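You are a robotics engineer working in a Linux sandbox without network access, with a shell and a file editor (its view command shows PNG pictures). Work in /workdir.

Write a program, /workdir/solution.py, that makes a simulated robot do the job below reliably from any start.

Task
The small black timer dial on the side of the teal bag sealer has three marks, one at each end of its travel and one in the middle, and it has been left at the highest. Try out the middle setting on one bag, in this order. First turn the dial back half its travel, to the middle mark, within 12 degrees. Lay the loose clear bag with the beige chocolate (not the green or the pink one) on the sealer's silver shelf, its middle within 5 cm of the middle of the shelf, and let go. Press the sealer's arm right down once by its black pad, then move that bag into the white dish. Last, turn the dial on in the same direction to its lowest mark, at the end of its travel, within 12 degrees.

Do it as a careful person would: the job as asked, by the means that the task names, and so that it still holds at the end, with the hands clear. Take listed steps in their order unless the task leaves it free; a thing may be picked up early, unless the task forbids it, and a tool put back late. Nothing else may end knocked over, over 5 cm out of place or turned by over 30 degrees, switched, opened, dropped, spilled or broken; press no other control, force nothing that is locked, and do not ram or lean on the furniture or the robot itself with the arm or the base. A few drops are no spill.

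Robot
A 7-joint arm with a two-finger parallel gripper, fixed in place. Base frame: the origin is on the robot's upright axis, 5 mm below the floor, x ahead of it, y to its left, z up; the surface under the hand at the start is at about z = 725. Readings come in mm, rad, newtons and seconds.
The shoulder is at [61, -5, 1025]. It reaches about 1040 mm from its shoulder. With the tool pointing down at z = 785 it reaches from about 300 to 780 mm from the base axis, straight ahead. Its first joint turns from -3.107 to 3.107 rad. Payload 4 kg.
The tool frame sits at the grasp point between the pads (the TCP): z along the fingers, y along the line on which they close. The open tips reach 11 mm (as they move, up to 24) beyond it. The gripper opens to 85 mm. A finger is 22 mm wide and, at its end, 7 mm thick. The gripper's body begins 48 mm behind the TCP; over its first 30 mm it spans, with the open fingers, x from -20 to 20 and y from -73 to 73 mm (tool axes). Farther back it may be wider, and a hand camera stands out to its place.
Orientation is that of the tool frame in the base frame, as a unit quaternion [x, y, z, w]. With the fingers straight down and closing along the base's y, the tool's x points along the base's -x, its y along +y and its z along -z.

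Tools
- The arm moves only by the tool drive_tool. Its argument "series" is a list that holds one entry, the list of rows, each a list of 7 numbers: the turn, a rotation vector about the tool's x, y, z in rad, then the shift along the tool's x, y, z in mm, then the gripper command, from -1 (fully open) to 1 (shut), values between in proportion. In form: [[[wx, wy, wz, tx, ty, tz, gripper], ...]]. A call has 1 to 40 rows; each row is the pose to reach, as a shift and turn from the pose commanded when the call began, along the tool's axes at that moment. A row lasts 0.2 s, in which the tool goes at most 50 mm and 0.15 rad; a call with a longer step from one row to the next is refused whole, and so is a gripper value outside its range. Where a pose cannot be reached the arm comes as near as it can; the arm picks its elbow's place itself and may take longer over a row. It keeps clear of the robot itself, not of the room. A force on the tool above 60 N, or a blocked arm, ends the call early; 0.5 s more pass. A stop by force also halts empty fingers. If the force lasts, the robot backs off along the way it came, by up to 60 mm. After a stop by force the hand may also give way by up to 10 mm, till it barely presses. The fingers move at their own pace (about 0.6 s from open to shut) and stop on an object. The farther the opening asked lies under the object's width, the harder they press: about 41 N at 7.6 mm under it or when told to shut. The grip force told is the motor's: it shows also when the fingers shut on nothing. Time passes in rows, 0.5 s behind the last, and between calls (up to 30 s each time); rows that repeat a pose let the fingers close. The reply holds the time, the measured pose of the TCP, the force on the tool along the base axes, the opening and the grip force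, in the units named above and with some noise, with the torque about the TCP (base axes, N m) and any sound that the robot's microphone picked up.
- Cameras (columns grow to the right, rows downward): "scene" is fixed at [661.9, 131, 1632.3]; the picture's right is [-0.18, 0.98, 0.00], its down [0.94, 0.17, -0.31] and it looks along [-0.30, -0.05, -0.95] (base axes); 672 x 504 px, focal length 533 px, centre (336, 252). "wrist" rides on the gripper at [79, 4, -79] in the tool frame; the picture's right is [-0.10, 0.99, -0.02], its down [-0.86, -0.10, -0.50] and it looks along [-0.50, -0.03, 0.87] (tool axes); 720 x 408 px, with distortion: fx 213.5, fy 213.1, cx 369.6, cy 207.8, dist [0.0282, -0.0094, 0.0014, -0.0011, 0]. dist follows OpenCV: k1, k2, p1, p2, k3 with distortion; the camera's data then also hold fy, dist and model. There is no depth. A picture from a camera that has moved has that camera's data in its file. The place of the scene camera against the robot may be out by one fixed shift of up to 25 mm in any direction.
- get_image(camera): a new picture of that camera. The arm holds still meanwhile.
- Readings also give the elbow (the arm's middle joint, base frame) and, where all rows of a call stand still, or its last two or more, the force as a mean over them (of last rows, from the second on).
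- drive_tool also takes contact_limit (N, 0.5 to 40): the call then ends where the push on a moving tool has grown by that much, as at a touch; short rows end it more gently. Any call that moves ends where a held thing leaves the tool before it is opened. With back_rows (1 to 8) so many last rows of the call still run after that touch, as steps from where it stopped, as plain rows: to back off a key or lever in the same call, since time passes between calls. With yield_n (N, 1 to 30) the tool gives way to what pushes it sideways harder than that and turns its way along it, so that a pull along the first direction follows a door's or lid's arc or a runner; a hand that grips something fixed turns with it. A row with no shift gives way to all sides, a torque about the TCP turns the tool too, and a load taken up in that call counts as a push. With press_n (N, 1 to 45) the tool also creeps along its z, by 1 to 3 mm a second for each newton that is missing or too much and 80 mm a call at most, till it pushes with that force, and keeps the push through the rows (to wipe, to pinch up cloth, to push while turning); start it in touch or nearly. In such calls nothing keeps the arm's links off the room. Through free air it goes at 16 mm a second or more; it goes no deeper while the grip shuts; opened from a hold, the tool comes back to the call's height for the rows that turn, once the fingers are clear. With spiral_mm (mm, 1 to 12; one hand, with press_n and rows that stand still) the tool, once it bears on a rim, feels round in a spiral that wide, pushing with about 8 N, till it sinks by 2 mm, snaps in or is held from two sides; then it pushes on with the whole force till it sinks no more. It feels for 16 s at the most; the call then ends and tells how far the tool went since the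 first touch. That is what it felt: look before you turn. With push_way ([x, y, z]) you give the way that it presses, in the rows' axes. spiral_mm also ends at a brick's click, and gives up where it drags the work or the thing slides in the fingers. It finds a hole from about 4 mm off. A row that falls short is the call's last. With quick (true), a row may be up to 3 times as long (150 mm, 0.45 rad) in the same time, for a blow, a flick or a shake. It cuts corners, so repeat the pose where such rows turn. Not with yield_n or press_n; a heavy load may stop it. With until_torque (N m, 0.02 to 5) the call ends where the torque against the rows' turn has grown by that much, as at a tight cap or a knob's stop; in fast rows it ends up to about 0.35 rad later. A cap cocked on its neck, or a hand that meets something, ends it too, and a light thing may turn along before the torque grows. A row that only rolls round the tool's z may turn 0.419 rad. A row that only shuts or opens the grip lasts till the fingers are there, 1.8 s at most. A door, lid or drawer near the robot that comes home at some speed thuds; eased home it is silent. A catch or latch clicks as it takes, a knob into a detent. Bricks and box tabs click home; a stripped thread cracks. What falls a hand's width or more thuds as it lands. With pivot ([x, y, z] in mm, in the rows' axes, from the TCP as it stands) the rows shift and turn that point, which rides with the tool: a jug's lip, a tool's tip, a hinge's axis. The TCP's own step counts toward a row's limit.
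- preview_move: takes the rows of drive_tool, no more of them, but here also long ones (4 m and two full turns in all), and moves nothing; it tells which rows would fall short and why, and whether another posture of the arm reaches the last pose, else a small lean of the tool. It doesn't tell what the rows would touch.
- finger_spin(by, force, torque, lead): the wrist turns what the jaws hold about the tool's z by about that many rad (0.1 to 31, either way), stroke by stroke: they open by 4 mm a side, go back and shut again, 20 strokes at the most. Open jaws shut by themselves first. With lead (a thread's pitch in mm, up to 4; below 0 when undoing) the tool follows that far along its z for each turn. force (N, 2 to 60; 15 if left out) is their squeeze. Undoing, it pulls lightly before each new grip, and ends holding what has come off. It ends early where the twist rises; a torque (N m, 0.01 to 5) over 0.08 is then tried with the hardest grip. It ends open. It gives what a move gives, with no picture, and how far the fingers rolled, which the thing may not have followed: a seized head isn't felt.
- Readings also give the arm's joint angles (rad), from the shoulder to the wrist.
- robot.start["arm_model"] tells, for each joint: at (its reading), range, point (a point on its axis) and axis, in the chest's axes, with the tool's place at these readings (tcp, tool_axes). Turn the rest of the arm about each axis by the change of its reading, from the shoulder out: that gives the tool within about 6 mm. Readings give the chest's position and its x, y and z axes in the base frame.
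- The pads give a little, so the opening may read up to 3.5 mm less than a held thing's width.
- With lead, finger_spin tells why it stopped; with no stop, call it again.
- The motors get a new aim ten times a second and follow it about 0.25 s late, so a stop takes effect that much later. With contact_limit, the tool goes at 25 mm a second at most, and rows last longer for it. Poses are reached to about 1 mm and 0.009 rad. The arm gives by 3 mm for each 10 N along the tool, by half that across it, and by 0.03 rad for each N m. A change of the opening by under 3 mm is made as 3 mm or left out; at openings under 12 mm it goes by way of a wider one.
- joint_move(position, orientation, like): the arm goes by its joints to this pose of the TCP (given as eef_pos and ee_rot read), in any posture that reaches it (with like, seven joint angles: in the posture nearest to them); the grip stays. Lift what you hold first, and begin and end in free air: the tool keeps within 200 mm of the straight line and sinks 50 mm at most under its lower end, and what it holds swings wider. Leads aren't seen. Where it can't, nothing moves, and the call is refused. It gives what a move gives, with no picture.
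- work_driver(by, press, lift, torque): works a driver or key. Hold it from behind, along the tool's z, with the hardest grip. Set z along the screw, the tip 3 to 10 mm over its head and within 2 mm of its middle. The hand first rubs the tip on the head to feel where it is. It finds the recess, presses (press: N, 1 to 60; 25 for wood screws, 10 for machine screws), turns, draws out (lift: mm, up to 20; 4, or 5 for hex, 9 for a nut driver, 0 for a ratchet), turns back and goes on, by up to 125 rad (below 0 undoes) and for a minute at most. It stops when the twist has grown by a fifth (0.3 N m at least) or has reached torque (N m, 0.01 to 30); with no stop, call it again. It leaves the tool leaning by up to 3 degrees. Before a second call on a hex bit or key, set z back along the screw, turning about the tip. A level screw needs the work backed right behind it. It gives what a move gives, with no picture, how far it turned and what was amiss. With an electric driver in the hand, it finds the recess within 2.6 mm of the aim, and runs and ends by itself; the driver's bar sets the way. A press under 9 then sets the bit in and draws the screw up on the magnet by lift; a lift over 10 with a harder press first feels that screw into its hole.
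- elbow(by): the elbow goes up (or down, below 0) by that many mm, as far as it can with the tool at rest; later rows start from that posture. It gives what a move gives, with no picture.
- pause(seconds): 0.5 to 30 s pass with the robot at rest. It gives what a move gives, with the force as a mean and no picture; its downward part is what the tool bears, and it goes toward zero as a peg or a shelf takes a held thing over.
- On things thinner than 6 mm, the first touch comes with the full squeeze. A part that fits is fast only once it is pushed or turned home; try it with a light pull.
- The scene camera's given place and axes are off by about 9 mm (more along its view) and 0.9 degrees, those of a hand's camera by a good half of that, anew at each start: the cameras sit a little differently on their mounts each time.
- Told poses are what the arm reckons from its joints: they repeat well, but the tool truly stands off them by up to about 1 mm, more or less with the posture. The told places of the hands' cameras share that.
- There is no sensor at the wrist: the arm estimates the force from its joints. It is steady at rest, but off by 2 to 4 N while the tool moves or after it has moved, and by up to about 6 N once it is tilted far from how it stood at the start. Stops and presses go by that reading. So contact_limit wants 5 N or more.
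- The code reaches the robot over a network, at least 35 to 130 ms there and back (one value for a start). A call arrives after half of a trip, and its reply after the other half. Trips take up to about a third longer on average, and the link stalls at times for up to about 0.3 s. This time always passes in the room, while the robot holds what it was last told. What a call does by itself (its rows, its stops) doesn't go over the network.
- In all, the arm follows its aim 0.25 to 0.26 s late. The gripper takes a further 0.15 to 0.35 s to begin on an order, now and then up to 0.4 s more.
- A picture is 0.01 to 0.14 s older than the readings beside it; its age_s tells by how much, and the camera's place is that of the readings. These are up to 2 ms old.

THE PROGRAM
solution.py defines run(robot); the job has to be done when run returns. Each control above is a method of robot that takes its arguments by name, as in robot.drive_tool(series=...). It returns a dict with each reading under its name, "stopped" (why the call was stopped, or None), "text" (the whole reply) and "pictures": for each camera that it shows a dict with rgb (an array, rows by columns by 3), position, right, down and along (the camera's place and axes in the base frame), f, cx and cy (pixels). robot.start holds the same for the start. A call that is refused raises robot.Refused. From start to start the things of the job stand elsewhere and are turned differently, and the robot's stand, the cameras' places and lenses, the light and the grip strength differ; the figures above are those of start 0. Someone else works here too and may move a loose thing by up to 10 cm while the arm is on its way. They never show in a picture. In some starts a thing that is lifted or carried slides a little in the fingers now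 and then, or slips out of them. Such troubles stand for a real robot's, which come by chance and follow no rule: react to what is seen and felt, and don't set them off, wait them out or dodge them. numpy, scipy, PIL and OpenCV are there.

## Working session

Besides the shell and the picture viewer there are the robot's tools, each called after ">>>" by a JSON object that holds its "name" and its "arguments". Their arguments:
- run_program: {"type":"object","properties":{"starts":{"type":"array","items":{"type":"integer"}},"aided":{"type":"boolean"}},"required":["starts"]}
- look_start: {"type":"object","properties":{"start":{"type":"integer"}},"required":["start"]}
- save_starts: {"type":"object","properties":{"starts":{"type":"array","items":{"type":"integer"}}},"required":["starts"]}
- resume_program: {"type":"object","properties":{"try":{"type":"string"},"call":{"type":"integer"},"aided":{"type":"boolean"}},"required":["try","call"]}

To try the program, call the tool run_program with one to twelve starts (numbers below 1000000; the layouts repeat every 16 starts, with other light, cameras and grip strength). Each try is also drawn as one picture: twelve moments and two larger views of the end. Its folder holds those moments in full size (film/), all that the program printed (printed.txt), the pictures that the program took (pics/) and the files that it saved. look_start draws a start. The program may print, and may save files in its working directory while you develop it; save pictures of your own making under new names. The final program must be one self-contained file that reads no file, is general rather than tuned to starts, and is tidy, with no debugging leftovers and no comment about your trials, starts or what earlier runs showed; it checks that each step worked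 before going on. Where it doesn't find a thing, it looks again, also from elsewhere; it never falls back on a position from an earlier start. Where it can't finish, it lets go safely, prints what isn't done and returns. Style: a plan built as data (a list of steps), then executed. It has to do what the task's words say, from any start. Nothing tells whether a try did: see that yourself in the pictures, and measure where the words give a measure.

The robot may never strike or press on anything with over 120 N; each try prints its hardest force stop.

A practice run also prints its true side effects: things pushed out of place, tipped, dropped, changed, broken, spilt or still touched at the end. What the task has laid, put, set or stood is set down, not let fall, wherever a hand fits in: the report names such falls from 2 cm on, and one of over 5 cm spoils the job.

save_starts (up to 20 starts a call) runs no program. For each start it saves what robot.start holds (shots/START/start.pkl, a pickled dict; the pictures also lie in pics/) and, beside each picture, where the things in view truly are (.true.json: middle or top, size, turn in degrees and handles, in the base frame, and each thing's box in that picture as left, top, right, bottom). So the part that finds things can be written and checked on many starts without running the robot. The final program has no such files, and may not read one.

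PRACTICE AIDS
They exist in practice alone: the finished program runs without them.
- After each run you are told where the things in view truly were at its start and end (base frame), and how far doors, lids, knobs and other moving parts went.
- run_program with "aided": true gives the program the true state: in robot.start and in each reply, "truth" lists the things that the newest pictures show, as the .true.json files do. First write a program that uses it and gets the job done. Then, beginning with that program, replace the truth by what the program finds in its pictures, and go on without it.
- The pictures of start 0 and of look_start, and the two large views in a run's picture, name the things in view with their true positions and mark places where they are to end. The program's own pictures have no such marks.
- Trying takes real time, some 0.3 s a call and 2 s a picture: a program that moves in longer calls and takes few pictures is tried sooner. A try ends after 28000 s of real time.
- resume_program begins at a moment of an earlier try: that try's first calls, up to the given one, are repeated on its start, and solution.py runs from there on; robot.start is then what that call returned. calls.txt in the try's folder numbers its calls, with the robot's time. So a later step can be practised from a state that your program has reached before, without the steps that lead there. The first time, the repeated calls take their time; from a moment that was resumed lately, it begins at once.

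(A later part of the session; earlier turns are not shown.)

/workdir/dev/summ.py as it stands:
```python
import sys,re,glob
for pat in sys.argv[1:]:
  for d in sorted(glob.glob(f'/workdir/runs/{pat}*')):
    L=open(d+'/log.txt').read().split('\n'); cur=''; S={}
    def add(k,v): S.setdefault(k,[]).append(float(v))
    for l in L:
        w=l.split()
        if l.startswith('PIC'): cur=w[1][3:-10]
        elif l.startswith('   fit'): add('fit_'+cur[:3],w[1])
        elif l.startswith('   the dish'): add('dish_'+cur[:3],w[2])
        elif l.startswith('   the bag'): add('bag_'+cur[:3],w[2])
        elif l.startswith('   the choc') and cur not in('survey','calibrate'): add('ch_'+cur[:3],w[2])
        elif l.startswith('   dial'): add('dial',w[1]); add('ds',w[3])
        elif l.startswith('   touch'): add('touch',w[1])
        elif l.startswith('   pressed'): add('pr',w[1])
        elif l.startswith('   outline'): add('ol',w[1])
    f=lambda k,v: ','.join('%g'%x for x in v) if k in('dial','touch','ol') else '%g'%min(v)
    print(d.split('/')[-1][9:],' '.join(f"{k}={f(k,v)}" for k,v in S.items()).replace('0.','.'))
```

```bash
cd /workdir; cat src/10_head.py src/20_view.py src/30_sealer.py
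```

```text
"""Try out the bag sealer's middle timer setting on the bag with the beige chocolate.

Lengths are in mm and angles in degrees unless stated. Everything is found with the wrist camera.
The sealer's frame stands on the table under its hinge: x points away from the dial's side,
y along the sealer toward the pad, z up. The bag's frame sits under the middle of the
chocolate, with x toward the bag's open end.
"""
from dataclasses import dataclass, replace
from typing import Callable

import cv2
import numpy as np
from scipy.ndimage import gaussian_filter1d
from scipy.optimize import least_squares
from scipy.spatial.transform import Rotation

# Robot and room
DOWN = np.diag([-1.0, 1.0, -1.0])
OPEN = 85.0
FINGER_HALF_WIDTH = 11.0
SHOULDER_X = 60.0
ROUGH_TABLE_Z = 725.0

# Sealer, in its own frame
SHELF_Z = 55.0
SHELF_MIDDLE = np.array([-86.0, 140.0, SHELF_Z])
SHELF_HALF = np.array([50.0, 40.0])
DIAL_ROOT = np.array([-36.0, 235.0, 27.0])
DIAL_FACE = np.array([-49.5, 235.0, 27.0])
DIAL_RADIUS = 11.4
HINGE = np.array([0.0, 0.0, 76.0])
PAD_FROM_HINGE = np.array([0.0, 245.0, 24.0])
ARM_TRAVEL = 20.0
MIDDLE_MARK, LOWEST_MARK = 0.0, -50.0

# Bag and dish
CHOCOLATE_HALF = np.array([35.5, 15.5])
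CHOCOLATE_TOP = 7.0
LABEL_MIDDLE, LABEL_HALF = np.array([-13.0, 0.0, 0.0]), np.array([18.0, 12.0])
BAG_MIDDLE = np.array([19.5, 0.0, 0.0])
BAG_HALF = np.array([64.0, 24.0])
DISH_HALF = np.array([99.0, 69.0])
DISH_FLOOR_HALF = np.array([86.0, 56.0])
DISH_RIM, DISH_FLOOR = 21.0, 4.0


class Failed(Exception):
    """A step did not go as planned."""


class NotSeen(Failed):
    """A thing does not show where it was looked for."""

    def __init__(self, thing):
        super().__init__(f"{thing} does not show where it was looked for")


# ---------------------------------------------------------------- geometry

def turn(axis, degrees):
    return Rotation.from_euler(axis, degrees, degrees=True).as_matrix()


def wrap(angle, period=360.0):
    return (angle + period / 2) % period - period / 2


def unit(vectors):
    return vectors / np.maximum(np.linalg.norm(vectors, axis=-1, keepdims=True), 1e-9)


def ramp(values, zero, one):
    return np.clip((values - zero) / (one - zero), 0.0, 1.0)


def lattice(xs, ys, zs):
    """All points with these coordinates, as an array of points with one axis for each range."""
    return np.squeeze(np.stack(np.meshgrid(xs, ys, zs, indexing="ij"), -1)).astype(float)


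def twist_between(axes, other):
    """The rotation vector (rad) that turns one set of axes into the other, along the first."""
    return Rotation.from_matrix(axes.T @ other).as_rotvec()


def tip_reach(opening):
    """How far the finger tips stand beyond the TCP; they swing on links as they close."""
    return 11.0 + 0.935 * (np.sqrt(57.15 ** 2 - (opening / 2 - 5.0) ** 2) - 43.0)


@dataclass(frozen=True)
class Pose:
    """The tool's place and axes in the base frame."""
    tcp: np.ndarray
    axes: np.ndarray

    @property
    def yaw(self):
        """The heading toward which the hand's camera looks."""
        return np.degrees(np.arctan2(-self.axes[0, 1], self.axes[1, 1]))

    @property
    def bearing(self):
        return np.degrees(np.arctan2(self.tcp[1], self.tcp[0] - SHOULDER_X))

    def raised(self, by):
        return Pose(self.tcp + [0, 0, by], self.axes)

    def drawn_back(self, by):
        return Pose(self.tcp - by * self.axes[:, 2], self.axes)


@dataclass(frozen=True)
class Frame:
    """The place and heading of a thing that lies level."""
    x: float
    y: float
    z: float
    yaw: float = 0.0

    @property
    def origin(self):
        return np.array([self.x, self.y, self.z])

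    def to_base(self, points):
        return np.asarray(points, float) @ turn("z", self.yaw).T + self.origin

    def to_local(self, points):
        return (np.asarray(points, float) - self.origin) @ turn("z", self.yaw)

    def moved(self, shift, by=0.0):
        return Frame(*self.to_base(shift), self.yaw + by)

    def pose(self, point, lean=0.0):
        """The tool at a point of this frame, fingers down and leaning toward the frame's x."""
        return Pose(self.to_base(point), turn("z", self.yaw) @ turn("y", -lean) @ DOWN)

    def facing(self, yaw):
        """This frame or its half turn, whichever is nearer to a heading."""
        return replace(self, yaw=yaw + wrap(self.yaw - yaw, 180.0))

    def is_near(self, other, mm, degrees):
        return (np.linalg.norm(self.origin - other.origin) < mm
                and abs(wrap(self.yaw - other.yaw)) < degrees)


# ---------------------------------------------------------------- pictures

@dataclass
class Calibration:
    """What is learnt about the wrist camera: its mount's error (mm, rad) and its colour cast."""
    mount: np.ndarray
    white: np.ndarray


@dataclass
class View:
    """A wrist picture and the state of the hand that took it."""
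    picture: dict
    tool: Pose
    opening: float
    calibration: Calibration

    @property
    def rgb(self):
        """The picture without its colour cast; what is burnt out stays white."""
        raw = np.float32(self.picture["rgb"])
        burnt = ramp(raw.min(axis=2, keepdims=True), 235, 250)
        return np.float32(raw * (burnt + (1 - burnt) / self.calibration.white))

    def camera(self):
        told = np.column_stack([self.picture[axis] for axis in ("right", "down", "along")])
        shift, twist = np.split(self.calibration.mount, 2)
        return self.picture["position"] + told @ shift, told @ cv2.Rodrigues(twist)[0]

    def project(self, points):
        """Pixels of base points; those outside the lens's field land far off the picture."""
        origin, axes = self.camera()
        local = (points - origin) @ axes
        depth = np.maximum(local[..., 2], 1.0)
        x, y = local[..., 0] / depth, local[..., 1] / depth
        k1, k2, p1, p2, k3 = self.picture["dist"]
        r2 = x * x + y * y
        gain = 1 + r2 * (k1 + r2 * (k2 + r2 * k3))
        column = self.picture["f"] * (x * gain + 2 * p1 * x * y + p2 * (r2 + 2 * x * x))
        row = self.picture["fy"] * (y * gain + 2 * p2 * x * y + p1 * (r2 + 2 * y * y))
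        pixels = np.stack([column + self.picture["cx"], row + self.picture["cy"]], -1) - 0.5
        return np.where((r2 < 3.6)[..., None], pixels, -1000.0)

    def sees(self, points):
        """Which base points lie in the picture and are not hidden by the gripper."""
        pixels = self.project(points)
        height, width = self.picture["rgb"].shape[:2]
        clear = np.all((pixels > 2) & (pixels < [width - 3, height - 3]), axis=-1)
        eye = (self.camera()[0] - self.tool.tcp) @ self.tool.axes
        rays = (points - self.tool.tcp) @ self.tool.axes - eye
        for across in (19.0, 11.0, 4.0, -4.0, -11.0, -19.0):
            share = (across - eye[0]) / np.minimum(rays[..., 0], -1e-6)
            out = np.abs(eye[1] + share * rays[..., 1]) - self.opening / 2
            back = tip_reach(self.opening) - (eye[2] + share * rays[..., 2])
            finger = (abs(across) < 12) & (back > 0) & (out > -1) & (out < 12 + back / 8)
            links = ((back > 34) & (out < back - 2)
                     & (out > -2 - np.maximum(back - 42, 0) * self.opening / OPEN))
            clear &= ~((share < 1) & (out < 50) & (finger | links | (back > 62)))
        return clear

    def sample(self, image, points):
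        return pixel_values(image, self.project(points))


def pixel_values(image, pixels):
    rows = pixels.reshape(-1, pixels.shape[-2], 2).astype(np.float32)
    values = cv2.remap(image, rows, None, cv2.INTER_LINEAR, borderMode=cv2.BORDER_REPLICATE)
    return values.reshape(pixels.shape[:-1] + image.shape[2:])


@dataclass
class Edges:
    """Points on a thing's edges. Walking along an edge, the lighter side is seen on the left.
    A rounded edge is given by its axis, with its radius toward that side."""
    points: np.ndarray
    tangents: np.ndarray
    radii: np.ndarray

    @classmethod
    def along(cls, segments):
        samples = []
        for start, end, count, radius in segments:
            start, end = np.array(start, float), np.array(end, float)
            for share in (np.arange(count) + 0.5) / count:
                samples.append((start + share * (end - start), unit(end - start), radius))
        return cls(*map(np.array, zip(*samples)))

    def seen_from(self, view, origin, axes):
        """Outline points, tangents and normals (toward the lighter side) in the base frame."""
        points, tangents = self.points @ axes.T + origin, self.tangents @ axes.T
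        normals = unit(np.cross(tangents, points - view.camera()[0]))
        return points + self.radii[:, None] * normals, tangents, normals


def trace_edges(view, image, points, tangents, reach):
    """Look across each expected edge for the step in `image`: its pixel, direction and weight."""
    pixels = view.project(points)
    along = unit(view.project(points + tangents) - pixels)
    across = along[:, ::-1] * [1, -1]
    offsets = np.arange(-reach - 2, reach + 2.1, 0.125)
    lines = pixels[:, None] + offsets[:, None] * across[:, None]
    profile = np.mean([pixel_values(image, lines + k * along[:, None]) for k in (-1, 0, 1)], 0)
    slope = gaussian_filter1d(profile, 5, axis=1, order=1, mode="nearest") * 8
    best = np.argmax(slope * np.exp(-0.5 * (offsets / (reach + 2)) ** 2), axis=1)
    weight = ramp(slope[np.arange(len(best)), best], 1.5, 6.0) * (np.abs(offsets[best]) < reach)
    return pixels + offsets[best, None] * across, across, weight


def edge_misfit(view, points, trace):
    found, across, weight = trace
    return weight * np.sum((view.project(points) - found) * across, axis=1)


# ---------------------------------------------------------------- the fingers and the sealer

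def finger_edges():
    """The outline of the open fingers' ends, in the tool frame."""
    one = [((-11, 43, -18), (-11, 43, 7), 8, 0),
           ((-8, 42.85, 11), (6, 42.85, 11), 5, 0),
           ((11, 43, 7.9), (11, 48, 7.9), 4, 0),
           ((11, 49.25, 7), (11, 49.25, 2), 3, 0),
           ((11, 53.2, -3), (11, 53.2, -16), 5, 0)]
    mirror = np.array([1, -1, 1])
    return Edges.along(one + [(mirror * b, mirror * a, n, r) for a, b, n, r in one])


def dial_arc(centre, start, end, count):
    angles = np.radians(np.linspace(start, end, count + 1))
    rim = centre + DIAL_RADIUS * np.column_stack([0 * angles, np.cos(angles), np.sin(angles)])
    return [(a, b, 1, 0) for a, b in zip(rim, rim[1:])]


def sealer_edges():
    """The edges of the sealer's body, heating strip, shelf and dial, as they show in coolness."""
    body = [((-30, 265, 12), (-30, -5, 12), 18, -7),
            ((36, 60, 48.8), (36, 265, 48.8), 14, -7),
            ((-30, 272, 45), (-30, 272, 14), 5, -7),
            ((32, 273, 48), (-28, 273, 48), 6, -7),
            ((-30, -12, 14), (-30, -12, 45), 4, -7)]
    strip = [((-7, 40, 54.3), (-7, 250, 54.3), 14, 0),
             ((8, 250, 57.4), (8, 40, 57.4), 14, 0)]
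    shelf = [((-36, 177, 55), (-36, 103, 55), 8, 0),
             ((-65, 180, 55), (-39, 180, 55), 5, 0),
             ((-39, 100, 55), (-65, 100, 55), 5, 0),
             ((-136, 177, 55), (-136, 103, 55), 10, 0),
             ((-100, 180, 55), (-134, 180, 55), 5, 0),
             ((-134, 100, 55), (-100, 100, 55), 5, 0)]
    dial = (dial_arc(DIAL_ROOT, 10, 170, 10) + dial_arc(DIAL_FACE, 170, 225, 5)
            + dial_arc(DIAL_FACE, 315, 370, 5))
    return Edges.along(body + strip + shelf + dial)


FINGER_EDGES = finger_edges()
SEALER_EDGES = sealer_edges()


def coolness(view):
    """High on teal, zero on black and silver, low on the warm table top."""
    return view.rgb @ np.float32([-1, 0.5, 0.5])


def finger_outline(view):
    return FINGER_EDGES.seen_from(view, view.tool.tcp, view.tool.axes)


def sealer_outline(view, sealer):
    return SEALER_EDGES.seen_from(view, sealer.origin, turn("z", sealer.yaw))


def behind_shelf(view, sealer, points):
    eye, local = sealer.to_local(view.camera()[0]), sealer.to_local(points)
    share = (SHELF_Z - local[:, 2]) / (eye[2] - local[:, 2])
    crossing = (local + share[:, None] * (eye - local) - SHELF_MIDDLE)[:, :2]
    return (local[:, 2] < SHELF_Z - 1) & np.all(np.abs(crossing) < SHELF_HALF + 4, axis=1)


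def trace_fingers(views):
    """Shift the camera so that the fingers show where they are. Returns a function that gives
    their misfit. They are what stays dark in every one of these open-handed views."""
    view = views[0]
    light = np.max([v.rgb.max(axis=2) for v in views], axis=0)
    soft = cv2.GaussianBlur(light, (0, 0), 1.5)
    points, tangents, normals = finger_outline(view)
    steps = np.arange(-16.5, 17, 1.5)
    shifts = lattice(steps, steps, steps).reshape(-1, 3)
    tried = points - (shifts @ view.camera()[1].T)[:, None]
    contrast = view.sample(soft, tried + normals) - view.sample(soft, tried - normals)
    mount = view.calibration.mount
    mount[:3] += shifts[np.argmax(contrast.sum(axis=1))]
    trace = trace_edges(view, light, points, tangents, 3.0)

    def misfit(shift=None):
        if shift is not None:
            mount[:3] = shift
        return edge_misfit(view, points, trace)

    mount[:3] = least_squares(misfit, mount[:3].copy(), loss="soft_l1").x
    return misfit


def spot_sealer(views, table_z):
    """A rough frame for the sealer, from the largest patch of teal."""
    masks = []
    for view in views:
        red, green, blue = cv2.split(cv2.GaussianBlur(view.rgb, (0, 0), 1.0) + 4)
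        masks.append(ramp(red / green, 0.85, 0.7) * ramp(blue / green, 0.75, 0.9)
                     * ramp(green, 25, 40))

    def teal_share(points):
        seen = [view.sees(points) for view in views]
        teal = [s * view.sample(mask, points) for s, view, mask in zip(seen, views, masks)]
        return np.sum(teal, axis=0) / np.maximum(np.sum(seen, axis=0), 1)

    plane = lattice(np.arange(200, 1000, 4), np.arange(-500, 800, 4), table_z + SHELF_Z)
    patches = cv2.morphologyEx(np.uint8(teal_share(plane) > 0.5), cv2.MORPH_CLOSE, np.ones((7, 7)))
    _, labels, stats, _ = cv2.connectedComponentsWithStats(patches)
    areas = stats[1:, cv2.CC_STAT_AREA]
    if areas.max(initial=0) < 400:
        raise NotSeen("the sealer")
    patch = plane[labels == 1 + np.argmax(areas)]
    x, y, _ = patch.mean(axis=0)
    across = np.linalg.eigh(np.cov(patch[:, :2].T))[1][:, 0]
    across *= np.sign(across @ [x, y])
    heading = np.degrees(np.arctan2(across[1], across[0]))

    steps = np.arange(-64, 65, 8)
    shifts = lattice(steps, steps, [-8, 0, 8]).reshape(-1, 3)
    best, best_score = None, -np.inf
    for yaw in heading + np.arange(-20, 21, 4):
        sealer = Frame(x, y, table_z, yaw).moved([0, -130, 0])
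        score = np.zeros(len(shifts))
        for view, mask in zip(views, masks):
            points, _, normals = sealer_outline(view, sealer)
            tried, out = points[::2] + shifts[:, None], 6 * normals[::2]
            score += np.sum(view.sample(mask, tried + out) - view.sample(mask, tried - out), axis=1)
        if score.max() > best_score:
            best, best_score = Frame(*(sealer.origin + shifts[np.argmax(score)]), yaw), score.max()
    return replace(best, z=table_z)


def fit_sealer(views, sealer, finger_misfit=None):
    """Fit the sealer's edges to the views. With the fingers' misfit, the table's height and the
    camera's mount are fitted as well."""
    calibration = views[0].calibration
    images = [coolness(view) for view in views]
    values = np.array([sealer.x, sealer.y, sealer.yaw, sealer.z, *calibration.mount])
    scale = np.array([1, 1, 0.3, 1, 1, 1, 1, 0.003, 0.003, 0.003])
    free = len(values) if finger_misfit else 3

    def adopt(scaled):
        values[:free] = scaled * scale[:free]
        calibration.mount[:] = values[4:]
        return Frame(values[0], values[1], values[3], values[2])

    def sealer_misfit(frame, traces):
        return np.concatenate([edge_misfit(view, sealer_outline(view, frame)[0], trace)
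                               for view, trace in zip(views, traces)])

    def misfit(scaled, traces):
        errors = sealer_misfit(adopt(scaled), traces)
        if finger_misfit:
            return np.concatenate([errors, *[finger_misfit()] * 3, 0.3 * scaled[7:]])
        return errors

    for reach in (8.0, 4.0, 2.5, 2.0):
        traces, visible = [], 0
        for view, image in zip(views, images):
            points, tangents, normals = sealer_outline(view, sealer)
            found, across, weight = trace_edges(view, image, points, tangents, reach)
            seen = (view.sees(points + 2 * normals) & view.sees(points - 2 * normals)
                    & ~behind_shelf(view, sealer, points))
            traces.append((found, across, weight * seen))
            visible += seen.sum()
        sealer = adopt(least_squares(misfit, (values / scale)[:free], args=(traces,),
                                     loss="cauchy", f_scale=reach / 4, max_nfev=15).x)
    weights = np.concatenate([trace[2] for trace in traces])
    fitting = np.sum((weights > 0.3) & (np.abs(sealer_misfit(sealer, traces)) < weights))
    DEBUG.update(fit=fitting/max(visible,1),n=visible,traces=traces)  #DEV
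    note('fit %.2f n %d'%(fitting/max(visible,1),visible),sealer)  #DEV
    if fitting < max(0.45 * visible, 25):
        raise NotSeen("the sealer")
    return sealer


def read_dial(view, sealer):
    """The angle of the dial's white pointer, clockwise from upright."""
    steps = np.arange(-15, 15.1, 0.25)
    face = lattice(0, steps, steps)
    light = view.sample(view.rgb.min(axis=2), sealer.to_base(DIAL_FACE + face))
    y, z = face[12:-12, 12:-12, 1], face[12:-12, 12:-12, 2]
    angles = np.arange(-70.0, 70.1, 1.0)
    scores = []
    for angle in np.radians(angles):
        outward = z * np.cos(angle) - y * np.sin(angle)
        aside = (y * np.cos(angle) + z * np.sin(angle)) / 1.3
        ridge = (1 - aside ** 2) * np.exp(-aside ** 2 / 2) * ramp(np.abs(outward - 6.5), 5.5, 4)
        ridge = (ridge / ridge[ridge > 0].sum()).astype(np.float32)
        scores.append(cv2.matchTemplate(light, ridge, cv2.TM_CCORR))
    scores = np.array(scores)
    off_centre = np.linalg.norm(face[48:-48, 48:-48], axis=2)
    best = (scores * (1 - 0.02 * off_centre ** 2)).max(axis=(1, 2))
    DEBUG.update(dial=best.max(),off=(np.array(np.unravel_index(np.argmax(scores[np.argmax(best)]),scores.shape[1:]))-12)/4)  #DEV
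    note('dial %.0f score %.0f'%(angles[np.argmax(best)],best.max()))  #DEV
    if best.max() < 15:
        raise NotSeen("the dial's pointer")
    return angles[np.argmax(best)]
```

```bash
cd /workdir; cat src/40_dish.py src/50_arm.py
```

```text
# ---------------------------------------------------------------- the dish and the bag

def outside_box(points, half, corner=0.0):
    """Signed level distance of points from a rectangle with rounded corners."""
    beyond = np.abs(points[..., :2]) - half + corner
    return (np.linalg.norm(np.maximum(beyond, 0), axis=-1)
            + np.minimum(beyond.max(axis=-1), 0) - corner)


def band(distance, inner, outer, trust=1.0):
    """Weights that take the mean over the cells between two signed distances."""
    mask = trust * ramp(distance, inner - 1, inner + 1) * ramp(distance, outer + 1, outer - 1)
    return mask / mask.sum()


def plan_view(views, centre, radius, step):
    """A level square seen from above: its points, its colours and where it is seen at all.
    The lower median over the views drops the lamps' glints, which move with the camera."""
    steps = np.arange(-radius, radius + step / 2, step)
    plane = centre + lattice(steps, steps, 0)
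    seen = np.array([view.sees(plane) for view in views])[..., None]
    colours = np.sort(np.where(seen, [view.sample(view.rgb, plane) for view in views], 999), axis=0)
    middle = np.maximum(seen.sum(axis=0, keepdims=True) - 1, 0) // 2
    return plane, np.take_along_axis(colours, middle, axis=0)[0], seen.any(axis=(0, 3))


@dataclass(frozen=True)
class Pattern:
    """How a thing looks from above: colour classes, and their weights around the thing."""
    name: str
    classify: Callable
    weigh: Callable
    height: float
    size: float

    def search(self, views, centre, radius, step, yaws):
        """The best frame on the surface at `centre`, and its score, which is 1 at the most."""
        border = int(np.ceil(self.size / step))
        plane, rgb, seen = plan_view(views, centre + [0, 0, self.height], radius + border * step, step)
        layers = [np.float32(layer * seen) for layer in self.classify(rgb)]
        steps = step * np.arange(-border, border + 1)
        cells = lattice(steps, steps, 0)
        scores = np.array([sum(cv2.matchTemplate(layer, np.float32(weights), cv2.TM_CCORR)
                               for layer, weights in zip(layers, self.weigh(cells @ turn("z", yaw))))
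                           for yaw in yaws])
        heading, row, column = np.unravel_index(np.argmax(scores), scores.shape)
        x, y, _ = plane[row + border, column + border]
        return Frame(x, y, centre[2], wrap(yaws[heading])), scores.max()

    def match(self, views, around, radius, swing):
        """Search coarsely within a radius and a swing of a frame, then finely."""
        yaws = around.yaw + np.arange(-swing, swing, 6.0)
        rough, _ = self.search(views, around.origin, radius, 3.0, yaws)
        yaws = rough.yaw + np.arange(-7.0, 7.1)
        return self.search(views, rough.origin, 6.0, 1.5 if self.size > 100 else 1.0, yaws)

    def find(self, views, around, radius, swing):
        """The thing's frame. A single view, with its glints and hidden parts, may score less."""
        frame, score = self.match(views, around, radius, swing)
        if score < (0.3 if len(views) == 1 else 0.6):
            raise NotSeen(self.name)
        return frame


def dish_classes(rgb):
    low, high = rgb.min(axis=-1), rgb.max(axis=-1) + 1
    return [2 * ramp(low / high, 0.6, 0.75) * ramp(high, 70, 110) - 1]


def dish_weights(points):
    out = outside_box(points, DISH_HALF, corner=20)
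    return [(band(out, -99, 0) + band(out, -12, 0)) / 4 - band(out, 0, 12) / 2]


def tints(rgb):
    """How much redder than green, and how much greener than blue, as logarithms."""
    red, green, blue = np.moveaxis(np.log(rgb + 4), -1, 0)
    return red - green, green - blue


def chocolate_classes(rgb):
    red, yellow = tints(rgb)
    bleached = ramp(rgb[..., 1], 205, 240)
    beige = (ramp(red + 0.05 * bleached, 0.02, 0.06) * ramp(red, 0.3, 0.22)
             * ramp(yellow + 0.02 * bleached, 0.04, 0.08) * ramp(yellow, 0.34, 0.25)
             * ramp(rgb[..., 1], 45, 75))
    return [2 * beige - 1]


def off_label(points):
    """Little trust where a bag that lies on its face shows its label."""
    return np.where(outside_box(points - LABEL_MIDDLE, LABEL_HALF) < 0, 0.2, 1.0)


def chocolate_weights(points):
    out, trust = outside_box(points, CHOCOLATE_HALF), off_label(points)
    inside = band(out, -99, 0, trust) + band(out, -4, 0, trust)
    return [(inside - band(out, 0, 5) - band(out, 0, 12)) / 4]


def bag_classes(rgb):
    """Beige, pale (as the film makes the table look), lightness and green. Glints count as zero."""
    red, yellow = tints(rgb)
    pale = (ramp(red + yellow, 0.62, 0.45) * ramp(red, -0.05, -0.01) * ramp(yellow, -0.05, -0.01)
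            * ramp(rgb[..., 1], 55, 85))
    glint = ramp(np.hypot(red, yellow), 0.1, 0.05) * ramp(rgb[..., 1], 110, 150)
    lightness = np.log(np.clip(rgb[..., 2], 90, 215) / 140)
    green = ramp(red, -0.02, -0.06) * ramp(yellow, 0.04, 0.08) * ramp(yellow, 0.5, 0.4)
    beige, = chocolate_classes(rgb)
    return [np.maximum(beige, glint - 1), (2 * pale - 1) * (1 - glint), lightness, green]


def bag_weights(points):
    chocolate = outside_box(points, CHOCOLATE_HALF)
    film = outside_box(points - BAG_MIDDLE, BAG_HALF)
    return [0.25 * band(chocolate, -99, 0, off_label(points)),
            0.2 * band(film, -99, 0) + 0.15 * band(film, -6, 0) - 0.35 * band(film, 0, 9),
            0.4 * (band(chocolate, -4, 0) - band(chocolate, 0, 4)),
            -2.0 * band(film, -99, -4)]


DISH = Pattern("the dish", dish_classes, dish_weights, DISH_RIM, 126.0)
CHOCOLATE = Pattern("the chocolate", chocolate_classes, chocolate_weights, CHOCOLATE_TOP, 52.0)
BAG = Pattern("the bag", bag_classes, bag_weights, CHOCOLATE_TOP - 1, 98.0)


def right_way_round(views, bag):
    """The bag's frame or its end-for-end twin: the one with a shadow line round the chocolate."""
    plane, rgb, seen = plan_view(views, bag.to_base(BAG_MIDDLE + [0, 0, BAG.height]), 70.0, 1.0)
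    lightness = np.log(rgb[..., 2] + 4)

    def outline(frame):
        out = outside_box(frame.to_local(plane), CHOCOLATE_HALF)
        shade = np.maximum(np.median(lightness[out < 0]) - lightness, -0.03) * seen
        note('outline %.2f'%np.sum(shade * (band(out, 0, 4) - band(out, -4, 0))))  #DEV
        return np.sum(shade * (band(out, 0, 4) - band(out, -4, 0)))

    return max(bag, bag.moved(2 * BAG_MIDDLE, 180.0), key=outline)


def colour_cast(views, dish):
    """The colour in which the camera shows the white dish, where it isn't overexposed."""
    inside = dish.to_base(lattice(np.arange(-84, 85, 3), np.arange(-54, 55, 3), DISH_RIM))
    rgb = np.concatenate([view.sample(np.float32(view.picture["rgb"]), inside)[view.sees(inside)]
                          for view in views])
    high = rgb.max(axis=1)
    rgb = rgb[high <= max(240, np.percentile(high, 10))] + 1
    return np.median(rgb / rgb.mean(axis=1, keepdims=True), axis=0)


# ---------------------------------------------------------------- the arm

class Arm:
    """Moves the tool through poses in the base frame. A stop that isn't expected raises Failed."""

    def __init__(self, robot):
        self.robot = robot
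        self.model = robot.start["arm_model"]
        self.readings = robot.start
        self.aim = self.pose
        self.opening = OPEN
        self.calibration = Calibration(np.zeros(6), np.ones(3))

    @property
    def pose(self):
        return Pose(np.array(self.readings["eef_pos"], float),
                    Rotation.from_quat(self.readings["ee_rot"]).as_matrix())

    @property
    def width(self):
        return self.readings["gripper_width"]

    @property
    def gripping(self):
        return self.width > self.opening + 2 and self.readings["finger_force"] > 5

    def look(self):
        picture = self.robot.get_image(camera="wrist")["pictures"]["wrist"]
        return View(picture, self.pose, self.width, self.calibration)

    def wait(self, seconds):
        self.readings = self.robot.pause(seconds=seconds)

    def drive(self, poses, **limits):
        """Pass through poses, one for each row. Returns why the tool stopped early, or None."""
        for first in range(0, len(poses), 20):
            part = poses[first:first + 20]
            rows = [[*twist_between(self.aim.axes, pose.axes),
                     *(pose.tcp - self.aim.tcp) @ self.aim.axes,
                     1 - 2 * self.opening / OPEN] for pose in part]
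            self.readings = self.robot.drive_tool(series=[np.array(rows).tolist()], **limits)
            if self.readings["stopped"]:
                self.aim = self.pose
                return self.readings["stopped"]
            self.aim = part[-1]
        return None

    def follow(self, poses, **limits):
        stop = self.drive(poses, **limits)
        if stop:
            raise Failed(stop)

    def line_to(self, pose, step):
        shift, twist = pose.tcp - self.aim.tcp, twist_between(self.aim.axes, pose.axes)
        count = int(max(np.linalg.norm(shift) / step, np.linalg.norm(twist) / 0.13)) + 1
        return [Pose(self.aim.tcp + share * shift,
                     self.aim.axes @ Rotation.from_rotvec(share * twist).as_matrix())
                for share in np.arange(1, count + 1) / count]

    def go(self, pose, step=40.0, **limits):
        """Go straight to a pose in free air."""
        self.follow(self.line_to(pose, step), **limits)
        if np.linalg.norm(self.pose.tcp - pose.tcp) > 8:
            self.aim = self.pose
            raise Failed("the arm fell short of its pose")

    def grip(self, opening):
        self.opening = opening
        self.drive([self.aim])

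    def feel_down(self, pose):
        """Lower the tool until it touches, which it should do at about this pose."""
        for _ in range(2):
            touched = self.drive(self.line_to(pose.raised(-8), 2.0), contact_limit=6)
            if not touched:
                raise Failed("the hand found nothing to rest on")
            note('touch %.1f'%(self.pose.tcp[2] - pose.tcp[2]))  #DEV
            if self.pose.tcp[2] < pose.tcp[2] + 4.5:
                return
        raise Failed("the hand met something on its way down")

    def pose_at(self, joints):
        tcp, axes = np.array(self.model["tcp"]), np.array(self.model["tool_axes"]).T
        links = zip(joints - np.array(self.model["at"]), self.model["axis"], self.model["point"])
        for change, axis, point in reversed(list(links)):
            swing = Rotation.from_rotvec(change * np.array(axis)).as_matrix()
            tcp, axes = point + swing @ (tcp - point), swing @ axes
        return Pose(tcp + self.readings["chest position"], axes)

    def posture_for(self, pose):
        """Joint angles that reach a pose with the elbow as upright as the wrist's range allows."""
        def misfit(joints):
            reached = self.pose_at(joints)
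            return [*(reached.tcp - pose.tcp) / 300, *twist_between(pose.axes, reached.axes),
                    0.02 * joints[2]]

        low, high = np.transpose(self.model["range"]) + [[0.08], [-0.08]]
        roll = wrap(pose.yaw - pose.bearing + 174) + 6
        guess = [np.radians(pose.bearing), 0.6, 0, 1.6, 0, 1.0, np.radians(roll)]
        return least_squares(misfit, np.clip(guess, low, high), bounds=(low, high)).x

    def move_joints(self, pose, joints):
        self.readings = self.robot.joint_move(
            position=pose.tcp.tolist(), like=joints.tolist(),
            orientation=Rotation.from_matrix(pose.axes).as_quat().tolist())
        self.aim = self.pose
        if self.readings["stopped"]:
            raise Failed(self.readings["stopped"])

    def travel(self, pose):
        """Go to a pose by the joints. A shoulder that leans backward is first set upright."""
        base, shoulder, *_, roll = self.readings["joint angles"]
        if shoulder < -0.1:
            upright = np.array([base, 0, base - np.radians(self.pose.bearing), 1.45, 0, 1.69, roll])
            self.move_joints(self.pose_at(upright), upright)
        self.move_joints(pose, self.posture_for(pose))
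```

```bash
cd /workdir; cat src/60_job.py
```

```text
# ---------------------------------------------------------------- the job

OVERVIEWS = [((400, 150, 335), -5), ((350, 340, 315), 20), ((480, 300, 295), -25)]
SWEEPS = [0, 15, -15, 35, -35]
SEARCH_CENTRE, SEARCH_RADIUS = np.array([430.0, 260.0, 0.0]), 330.0
BAG_ON_SHELF = np.array([-75.0, 140.0, SHELF_Z])
BEFORE_SHELF = np.array([-190.0, 140.0, 105.0])
BAG_OPENING, BAG_GRIP = 60.0, 34.0
BAG_HOLD_HEIGHT = 22.0
DIAL_OPENING, DIAL_GRIP = 32.0, 15.0
DIAL_ROLLS = (-3.0, -30.0)
GENTLY = {"contact_limit": 10}


class Job:
    """What is known of the things on the table, and the steps that work with them."""

    def __init__(self, robot):
        self.arm = Arm(robot)
        self.table_z = None
        self.sealer = self.dish = self.bag = None
        self.pressed = False

    @property
    def carrying(self):
        return self.arm.opening == BAG_GRIP and self.arm.gripping

    # Looking

    def look_round(self):
        """Find the sealer, the dish and the bag, looking from other places till all of them show."""
        heading = self.arm.pose.yaw
        if not self.carrying:
            self.arm.grip(OPEN)
        for sweep in SWEEPS:
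            try:
                return self.survey(Frame(0, 0, self.table_z or ROUGH_TABLE_Z, sweep), heading)
            except NotSeen:
                if sweep == SWEEPS[-1]:
                    raise

    def survey(self, sector, heading):
        views = []
        for point, yaw in OVERVIEWS:
            self.arm.travel(sector.moved(point, yaw).pose([0, 0, 0], lean=-12))
            views.append(self.arm.look())
        area = sector.moved(SEARCH_CENTRE)
        if self.table_z is None:
            self.calibrate(views, area)
            area = replace(area, z=self.table_z)
        else:
            self.sealer = fit_sealer(views, spot_sealer(views, self.table_z))
        self.dish = DISH.find(views, area, SEARCH_RADIUS, 90)
        if not self.carrying:
            self.bag = self.find_bag(views, area, heading)

    def calibrate(self, views, area):
        """Learn the camera's colours from the dish, and its mount and the table's height from the
        fingers and the sealer."""
        self.arm.calibration.mount[:] = 0
        fingers = trace_fingers(views)
        self.arm.calibration.white = colour_cast(views, DISH.find(views, area, SEARCH_RADIUS, 90))
        self.sealer = fit_sealer(views, spot_sealer(views, area.z), fingers)
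        for pose in (self.sealer_lookout(), self.dial_pose(DIAL_ROLLS[0]).drawn_back(130)):
            self.arm.go(pose)
            views = views + [self.arm.look()]
        self.sealer = fit_sealer(views, self.sealer, trace_fingers(views))
        self.table_z = self.sealer.z

    def find_bag(self, views, area, heading):
        """The bag on the shelf, in the dish or on the table. Its film only shows on the table;
        elsewhere it lies about as the hand headed when it left it."""
        floor = self.dish.moved([0, 0, DISH_FLOOR])
        for support, half in (self.sealer.moved(SHELF_MIDDLE), SHELF_HALF), (floor, DISH_FLOOR_HALF):
            bag, score = CHOCOLATE.match(views, support, half.max(), 90)
            if score > 0.6 and outside_box(support.to_local(bag.origin), half) < 0:
                return bag.facing(heading)
        return right_way_round(views, BAG.find(views, area, SEARCH_RADIUS, 180))

    def see_bag(self, view, place, within):
        """Make sure that the bag lies at a place, and note just how."""
        pattern = BAG if place.z < self.table_z + 1 else CHOCOLATE
        self.bag = pattern.find([view], place, 36, 18)
        if not self.bag.is_near(place, within, within):
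            raise Failed("the bag is not where it was expected")

    def see_sealer(self, *views):
        """Make sure of the sealer, and follow it if it has shifted."""
        seen = fit_sealer(views, self.sealer)
        if not seen.moved(DIAL_FACE).is_near(self.sealer.moved(DIAL_FACE), 4, 2):
            self.sealer = seen

    def sealer_lookout(self):
        return self.sealer.pose([-150, 140, 190], lean=15)

    # The dial

    def dial_pose(self, roll):
        """The finger tips' front corners on the dial, rolled about its axis. The hand leans so
        that it clears the sealer's pad."""
        axes = turn("y", -28) @ DOWN
        tcp = [-3, 0, -3.5] + FINGER_HALF_WIDTH * axes[:, 0] - tip_reach(2 * DIAL_RADIUS) * axes[:, 2]
        rolled = turn("z", self.sealer.yaw) @ turn("x", roll)
        return Pose(self.sealer.to_base(DIAL_ROOT) + rolled @ tcp, rolled @ axes)

    def turn_dial(self, mark):
        """Turn the dial to a mark, reading it after each stroke. The shelf keeps strokes short."""
        self.arm.travel(self.sealer_lookout())
        self.see_sealer(self.arm.look())
        self.arm.go(self.dial_pose(DIAL_ROLLS[0]).drawn_back(130))
        self.arm.grip(DIAL_OPENING)
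        for _ in range(6):
            self.arm.go(self.dial_pose(DIAL_ROLLS[0]).drawn_back(40), 25)
            view = self.arm.look()
            self.see_sealer(view)
            remaining = max(mark, LOWEST_MARK + 2) - read_dial(view, self.sealer)
            if abs(remaining) <= 4:
                return self.arm.go(self.dial_pose(DIAL_ROLLS[0]).drawn_back(150))
            self.stroke_dial(remaining / np.ceil(abs(remaining) / np.ptp(DIAL_ROLLS)))
        raise Failed("the dial does not follow the fingers")

    def stroke_dial(self, by):
        start = DIAL_ROLLS[0] - max(by, 0)
        self.arm.go(self.dial_pose(start).drawn_back(30))
        self.arm.go(self.dial_pose(start), 5, contact_limit=8)
        self.arm.grip(DIAL_GRIP)
        if abs(self.arm.width - 2 * DIAL_RADIUS) > 4:
            raise Failed("the fingers missed the dial")
        self.arm.follow([self.dial_pose(start + by * share) for share in np.linspace(0.1, 1, 10)])
        self.arm.grip(DIAL_OPENING)
        self.arm.go(self.arm.aim.drawn_back(40), 10)

    # The bag

    def pick_up(self):
        """Take the bag by the chocolate's sides, from above it. A hard grip would tip it on edge."""
        self.see_bag(self.arm.look(), self.bag, 15)
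        self.arm.grip(BAG_OPENING)
        touch = self.bag.pose([0, 0, tip_reach(BAG_OPENING)])
        self.arm.go(touch.raised(40), 25)
        self.arm.go(touch.raised(12), 5, **GENTLY)
        self.see_bag(self.arm.look(), self.bag, 10)
        self.arm.feel_down(touch)
        self.arm.go(self.arm.aim.raised(1))
        self.arm.grip(BAG_GRIP)
        self.arm.go(self.arm.aim.raised(12), 6)
        if not self.carrying:
            raise Failed("the fingers missed the bag")

    def set_down(self, place, view):
        """Lay the bag at a place, allowing for how the view shows it in the fingers."""
        hand = Frame(*view.tool.raised(-BAG_HOLD_HEIGHT).tcp, view.tool.yaw)
        held = CHOCOLATE.find([view], hand, 30, 18)
        release = place.moved(held.to_local(hand.origin)).pose([0, 0, BAG_HOLD_HEIGHT])
        self.arm.go(release.raised(10), 5, **GENTLY)
        self.arm.feel_down(release)
        self.arm.grip(BAG_OPENING)
        self.arm.go(release.raised(20), 10)
        self.arm.go(place.pose([0, 0, 75]))
        self.arm.grip(OPEN)
        self.see_bag(self.arm.look(), place, 15)

    def fetch_bag(self):
        """Pick up the bag, unless it is in the hand already, and lift it clear."""
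        if self.carrying:
            return
        if self.bag.z > self.table_z + DISH_RIM:
            self.arm.travel(self.sealer_lookout())
            self.arm.go(self.bag.pose([0, 0, 75]))
            self.pick_up()
            self.arm.go(self.sealer.pose(BEFORE_SHELF), 20)
        else:
            self.arm.travel(self.bag.pose([20, 0, 140]))
            self.pick_up()
            self.arm.go(self.bag.pose([0, 0, BEFORE_SHELF[2]]), 20)

    def lay_on_shelf(self):
        """Lay the bag on the shelf with its open end over the heating strip."""
        if not self.carrying and self.bag_on_shelf():
            return
        self.fetch_bag()
        self.arm.travel(self.sealer.pose(BEFORE_SHELF))
        self.arm.go(self.sealer.pose(BAG_ON_SHELF + [0, 0, 50]), 5, **GENTLY)
        view = self.arm.look()
        self.see_sealer(view)
        self.set_down(self.sealer.moved(BAG_ON_SHELF), view)

    def bag_on_shelf(self):
        return self.bag.is_near(self.sealer.moved(BAG_ON_SHELF), 15, 15)

    def put_in_dish(self):
        """Lay the bag along the middle of the dish, the way round that suits the wrist."""
        if not self.carrying and self.bag_in_dish():
            return
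        self.fetch_bag()
        for _ in range(4):
            place = self.dish.moved([0, 0, DISH_FLOOR]).facing(self.sealer.yaw - 60).moved(-BAG_MIDDLE)
            self.arm.travel(place.pose([0, 0, 100]))
            if self.dish_stayed(self.arm.look()):
                self.arm.go(place.pose([0, 0, 55]), 5, **GENTLY)
                view = self.arm.look()
                if self.dish_stayed(view):
                    break
                self.arm.go(place.pose([0, 0, 100]), 20)
        else:
            raise Failed("the dish does not stay put")
        self.set_down(place, view)
        self.dish_stayed(self.arm.look())
        self.arm.go(place.pose([0, 0, 160]))
        if not self.bag_in_dish():
            raise Failed("the bag is not in the dish")

    def dish_stayed(self, view):
        """Find the dish again, and tell whether it is where it was."""
        before, self.dish = self.dish, DISH.find([view], self.dish, 120, 90)
        return self.dish.is_near(before, 12, 10)

    def bag_in_dish(self):
        x, y, z = self.dish.to_local(self.bag.origin)
        return abs(z - DISH_FLOOR) < 1 and outside_box(np.array([x, y]), DISH_FLOOR_HALF) < -10

    # The sealer's arm

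    def pad_pose(self, angle, above=0.0):
        """The shut finger tips on the pad, with the sealer's arm lifted by an angle."""
        pad = HINGE + turn("x", angle) @ (PAD_FROM_HINGE + [8, 0, above]) + [0, 0, 3.8]
        return self.sealer.pose(pad, lean=20).drawn_back(tip_reach(0.0))

    def press_arm(self):
        """Press the pad along its arc till it gives no more, hold it there, and ease it up."""
        if self.pressed:
            return
        self.lay_on_shelf()
        self.arm.go(self.sealer_lookout())
        view = self.arm.look()
        self.see_sealer(view)
        self.see_bag(view, self.bag, 10)
        clear = self.sealer.pose([-130, 200, 270], lean=20)
        self.arm.go(clear)
        self.arm.grip(0.0)
        self.arm.go(self.pad_pose(ARM_TRAVEL, 45))
        self.arm.go(self.pad_pose(ARM_TRAVEL, 8), 15)
        arc = [self.pad_pose(angle) for angle in np.linspace(ARM_TRAVEL, 0, 16)]
        self.arm.follow(arc)
        self.pressed = self.press_home()
        if self.pressed:
            self.arm.wait(4.0)
        self.arm.follow(self.arm.line_to(arc[-1], 8) + arc[::-1])
        self.arm.go(self.pad_pose(ARM_TRAVEL, 45), 15)
        self.arm.go(clear)
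        self.arm.grip(OPEN)
        if not self.pressed:
            raise Failed("the sealer's arm did not go right down")

    def press_home(self):
        """Aim deeper step by step, as the robot's arm gives. Tells whether the pad came to rest
        at the bottom of its travel."""
        for depth in range(4, 61, 4):
            height = self.arm.pose.tcp[2]
            self.arm.follow([self.pad_pose(0, -depth)])
            push = self.arm.readings["force"][2]
            if height - self.arm.pose.tcp[2] < 1 or push > 48:
                note('pressed %.1f'%(self.arm.pose.tcp[2] - self.pad_pose(0).tcp[2]))  #DEV
                return abs(self.arm.pose.tcp[2] - self.pad_pose(0).tcp[2]) < 8
            if self.arm.pose.tcp[2] < self.pad_pose(0, -12).tcp[2]:
                break
        return False

    # Checking and recovering

    def check_dish(self):
        """Look over the table once more, and end with the hand well above it."""
        self.look_round()
        self.put_in_dish()

    def back_off(self):
        """Let go of anything but the bag, and draw the hand away from where it is."""
        self.arm.wait(0.5)
        if self.carrying:
            forward, aside, up = self.sealer.to_local(self.arm.aim.tcp) - BEFORE_SHELF
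            if forward > 0 and abs(aside) < 100 and up < 20:
                self.arm.go(self.arm.aim.raised(-up), 10)
                self.arm.go(self.sealer.pose(BEFORE_SHELF), 20)
        elif self.arm.opening:
            self.arm.grip(min(self.arm.width + 10, OPEN))
        low = (self.table_z or ROUGH_TABLE_Z) + 260 - self.arm.pose.tcp[2]
        if low > 0:
            self.arm.drive(self.arm.line_to(self.arm.aim.drawn_back(min(low, 60)), 10))
            away = self.arm.aim.raised(max(low - 60, 0))
            self.arm.go(Pose(away.tcp - [40, 0, 0], away.axes), 25)

    def recover(self):
        self.back_off()
        self.look_round()

    def give_up(self):
        """Put the bag back where it was taken from, if it is in the hand, and clear the hand."""
        self.back_off()
        if self.carrying:
            self.arm.travel(self.bag.pose([0, 0, 200]))
            self.arm.drive(self.arm.line_to(self.bag.pose([0, 0, 15]), 4), contact_limit=6)
            self.arm.grip(BAG_OPENING)
            self.back_off()


@dataclass(frozen=True)
class Step:
    words: str
    action: Callable
    arguments: tuple = ()
    tries: int = 3


PLAN = [
    Step("find the sealer, the dish and the bag", Job.look_round, tries=2),
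    Step("turn the dial back to the middle mark", Job.turn_dial, (MIDDLE_MARK,)),
    Step("lay the bag on the shelf", Job.lay_on_shelf, tries=8),
    Step("press the sealer's arm down once", Job.press_arm),
    Step("move the bag into the dish", Job.put_in_dish, tries=8),
    Step("turn the dial on to the lowest mark", Job.turn_dial, (LOWEST_MARK,)),
    Step("check that the bag is still in the dish", Job.check_dish),
]


def carry_out(step, job, troubles):
    """Try a step, backing off and looking round after each mishap. Tells whether it was done."""
    for attempt in range(step.tries):
        try:
            if attempt:
                job.recover()
            step.action(job, *step.arguments)
            return True
        except troubles as trouble:
            print(f"While trying to {step.words}: {trouble}")
    return False


def run(robot):
    job, troubles = Job(robot), (Failed, robot.Refused)
    for index, step in enumerate(PLAN):
        if not carry_out(step, job, troubles):
            print("Not done:", "; ".join(left.words for left in PLAN[index:]))
            carry_out(Step("let go safely", Job.give_up, tries=1), job, troubles)
            return
    print("All steps are done.")
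```

```bash
cd /workdir; python3 dev/summ.py 011; cat dev/lg.sh; cat dev/hooks.py; cat runs/011_start28/printed.txt; ls runs/011_start28
```

```text
16 dish_sur=.9 fit_sur=.82 fit_cal=.88 dish_cal=.94 bag_cal=.75 ol=.26,.02,.25,.02 fit_tur=.87 dial=48,28,14,3,0,-23,-48 ds=69 bag_pic=.67 bag_sur=.93 touch=.1,.7,.1,.7 fit_lay=.74 ch_lay=.51 ch_set=.58 fit_pre=.83 ch_pre=.77 pr=1.7 ch_pic=.77 dish_put=.48 ch_put=.55
19 dish_sur=.94 fit_sur=.86 fit_cal=.88 dish_cal=.94 bag_cal=.93 ol=.14,.04 fit_tur=.81 dial=52,25,1,1,-25,-46 ds=63 bag_pic=.79 touch=-.8,1.2,-.6,1.3 fit_lay=.71 ch_lay=.51 ch_set=.85 fit_pre=.85 ch_pre=.86 pr=1.1 ch_pic=.87 dish_put=.53 ch_put=.54
22 dish_sur=.89 fit_sur=.82 fit_cal=.82 dish_cal=.93 bag_cal=.61 ol=.23,.04 fit_tur=.68 dial=49,27,0,0,-24,-46 ds=64 bag_pic=.78 touch=-.7,-0,-.6,-0 fit_lay=.73 ch_lay=.5 ch_set=.84 fit_pre=.84 ch_pre=.71 pr=1.1 ch_pic=.87 dish_put=.54 ch_put=.54
25 dish_sur=.88 fit_sur=.79 fit_cal=.84 dish_cal=.94 bag_cal=.9 ol=.21,.04 fit_tur=.72 dial=50,25,1,2,-22,-51 ds=62 bag_pic=.79 touch=-.3,.4,-.1,1.9 fit_lay=.68 ch_lay=.53 ch_set=.83 fit_pre=.82 ch_pre=.79 pr=1.6 ch_pic=.83 dish_put=.45 ch_put=.52
26 dish_sur=.86 fit_sur=.81 fit_cal=.84 dish_cal=.95 bag_cal=.83 ol=.22,.01 fit_tur=.83 dial=50,27,0,-1,-24,-47 ds=86 bag_pic=.77 touch=-.2,.2,-.1,2.1 fit_lay=.72 ch_lay=.47 ch_set=.85 fit_pre=.83 ch_pre=.83 pr=1.3 ch_pic=.85 dish_put=.55 ch_put=.52
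28 dish_sur=.89 fit_sur=.91 fit_cal=.91 dish_cal=.94 bag_cal=.96 ol=.22,.03,.24,.08 fit_tur=.81 dial=52,24,0,0,-25,-47 ds=62 bag_pic=.77 touch=.2,.3,.6,.4,2.4 bag_sur=.91 fit_lay=.73 ch_lay=.53 ch_set=.86 fit_pre=.83 ch_pre=.85 pr=1.7 ch_pic=.86 dish_put=.48 ch_put=.52
30 dish_sur=.89 fit_sur=.82 fit_cal=.86 dish_cal=.94 bag_cal=.89 ol=.02,.12,.11,.01 fit_tur=.75 dial=47,26,0,0,-25,-46 ds=54 bag_pic=.56 bag_sur=.93 touch=-1.1,-.4,-1,-.6 fit_lay=.69 ch_lay=.51 ch_set=.88 fit_pre=.83 ch_pre=.88 pr=.5 ch_pic=.88 dish_put=.51 ch_put=.54
31 dish_sur=.94 fit_sur=.84 fit_cal=.89 dish_cal=.94 bag_cal=.94 ol=.18,.02,.2,.03 fit_tur=.49 dial=48,28,15,2,1,-22,-47 ds=67 bag_pic=.43 bag_sur=.92 touch=.4,2.9,.6,2.5 fit_lay=.71 ch_lay=.52 ch_set=.85 fit_pre=.87 ch_pre=.83 pr=2.3 ch_pic=.84 dish_put=.47 ch_put=.54
37 dish_sur=.88 fit_sur=.77 fit_cal=.82 dish_cal=.94 bag_cal=.91 ol=.17,.02 fit_tur=.77 dial=51,26,-1,0,-24,-47 ds=67 bag_pic=.83 touch=-.2,1.7,-.2,1.3 fit_lay=.68 ch_lay=.5 ch_set=.86 fit_pre=.82 ch_pre=.84 pr=1.1 ch_pic=.84 dish_put=.46 ch_put=.52
39 dish_sur=.94 fit_sur=.86 fit_cal=.86 dish_cal=.94 bag_cal=.93 ol=.16,.03,.14,.02 fit_tur=.57 dial=50,25,1,1,-22,-46 ds=72 bag_pic=.71 bag_sur=.89 touch=0,1,.3,.5 fit_lay=.67 ch_lay=.51 ch_set=.85 fit_pre=.89 ch_pre=.83 pr=2.5 ch_pic=.85 dish_put=.51 ch_put=.54
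#!/bin/bash
# lg.sh run from-pattern lines
sed 's/  */ /g; s/, / /g; s/ timer dial.*//; s/ q \[[^]]*\]//; s/_wrist.pkl//' /workdir/runs/$1/log.txt | awk "/$2/{f=1} f" | head -$3 | cut -c1-170

import pickle as _pk, time as _tm, traceback as _tb
_LOG=open('log.txt','w'); _T={}; _N=[0]; _EV=[]
np.set_printoptions(suppress=True,precision=1,linewidth=200)
def _fmt(x): return '(%.1f %.1f %.1f %.1f)'%(x.x,x.y,x.z,x.yaw) if isinstance(x,Frame) else x
def note(*a): print('  ',*map(_fmt,a),file=_LOG,flush=True)
def _who(): return '/'.join(f.name for f in _tb.extract_stack() if hasattr(Job,f.name) and f.name!='__init__')
class _Spy:
    def __init__(s,r): s.r=r; s.start=r.start; s.Refused=r.Refused; s.last=r.start; s.fmax=0
    def __getattr__(s,n):
        def call(**kw):
            rep=getattr(s.r,n)(**kw)
            for t in rep.get('truth') or []: _T[t['name']]=t
            b=_T.get('filled almond bag'); tr=f"bag {b['centre']} {b['yaw']+90} {b['tilt']}" if b else ''
            tr+=''.join(f" {k[7:]} {_T[k]['now']}" for k in ('sealer timer dial','sealer arm') if k in _T)
            if n=='get_image':
                f=f"{_N[0]:02d}_{_who().split('/')[-1]}_wrist.pkl"; _N[0]+=1
                _pk.dump(dict(pictures=rep['pictures'],T=dict(_T),last={k:v for k,v in s.last.items() if k not in('pictures','truth')},cal=(_JOB[0].arm.calibration.mount,_JOB[0].arm.calibration.white)),open(f,'wb')); print('PIC',f,tr,file=_LOG,flush=True)
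            else:
                s.last=r=rep; s.fmax=max(s.fmax,np.linalg.norm(r['force']))
                snd=[l for l in r['text'].split('\n') if 'sound' in l or 'heard' in l]
                print(_who().split('/')[-1],n[:5],'t',r['time'],r['eef_pos'],'F',r['force'],'w',r['gripper_width'],r['finger_force'],'q',np.round(r['joint angles'],1),(r['stopped'] or '')[:50],*snd,tr,file=_LOG,flush=True)
            return rep
        return call
_match=Pattern.match
def _m(self,views,around,radius,swing):
    f,s=_match(self,views,around,radius,swing); note(self.name,'%.2f'%s,f,'off',around.to_local(f.origin)[:2],round(wrap(f.yaw-around.yaw))); return f,s
Pattern.match=_m
_JOB=[]; _init=Job.__init__
def _i(self,r): _init(self,r); _JOB.append(self)
Job.__init__=_i
_run=run
def run(robot):
    s=_Spy(robot); _run(s); print('t',s.last['time'],'cpu %.0f'%_tm.process_time(),'Fmax %.0f'%s.fmax)
While trying to lay the bag on the shelf: the held thing left the tool; the commanded pose is now the measured one
All steps are done.
t 207.8 cpu 10 Fmax 30
00_survey_wrist.pkl
01_survey_wrist.pkl
02_survey_wrist.pkl
03_calibrate_wrist.pkl
04_calibrate_wrist.pkl
05_turn_dial_wrist.pkl
06_turn_dial_wrist.pkl
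07_turn_dial_wrist.pkl
08_turn_dial_wrist.pkl
09_pick_up_wrist.pkl
10_pick_up_wrist.pkl
11_survey_wrist.pkl
12_survey_wrist.pkl
13_survey_wrist.pkl
14_pick_up_wrist.pkl
15_pick_up_wrist.pkl
16_lay_on_shelf_wrist.pkl
17_set_down_wrist.pkl
18_press_arm_wrist.pkl
19_pick_up_wrist.pkl
20_pick_up_wrist.pkl
21_put_in_dish_wrist.pkl
22_put_in_dish_wrist.pkl
23_set_down_wrist.pkl
24_put_in_dish_wrist.pkl
25_turn_dial_wrist.pkl
26_turn_dial_wrist.pkl
27_turn_dial_wrist.pkl
28_turn_dial_wrist.pkl
29_survey_wrist.pkl
30_survey_wrist.pkl
31_survey_wrist.pkl
calls.txt
film
film.png
log.txt
pics
printed.txt
solution.py
```

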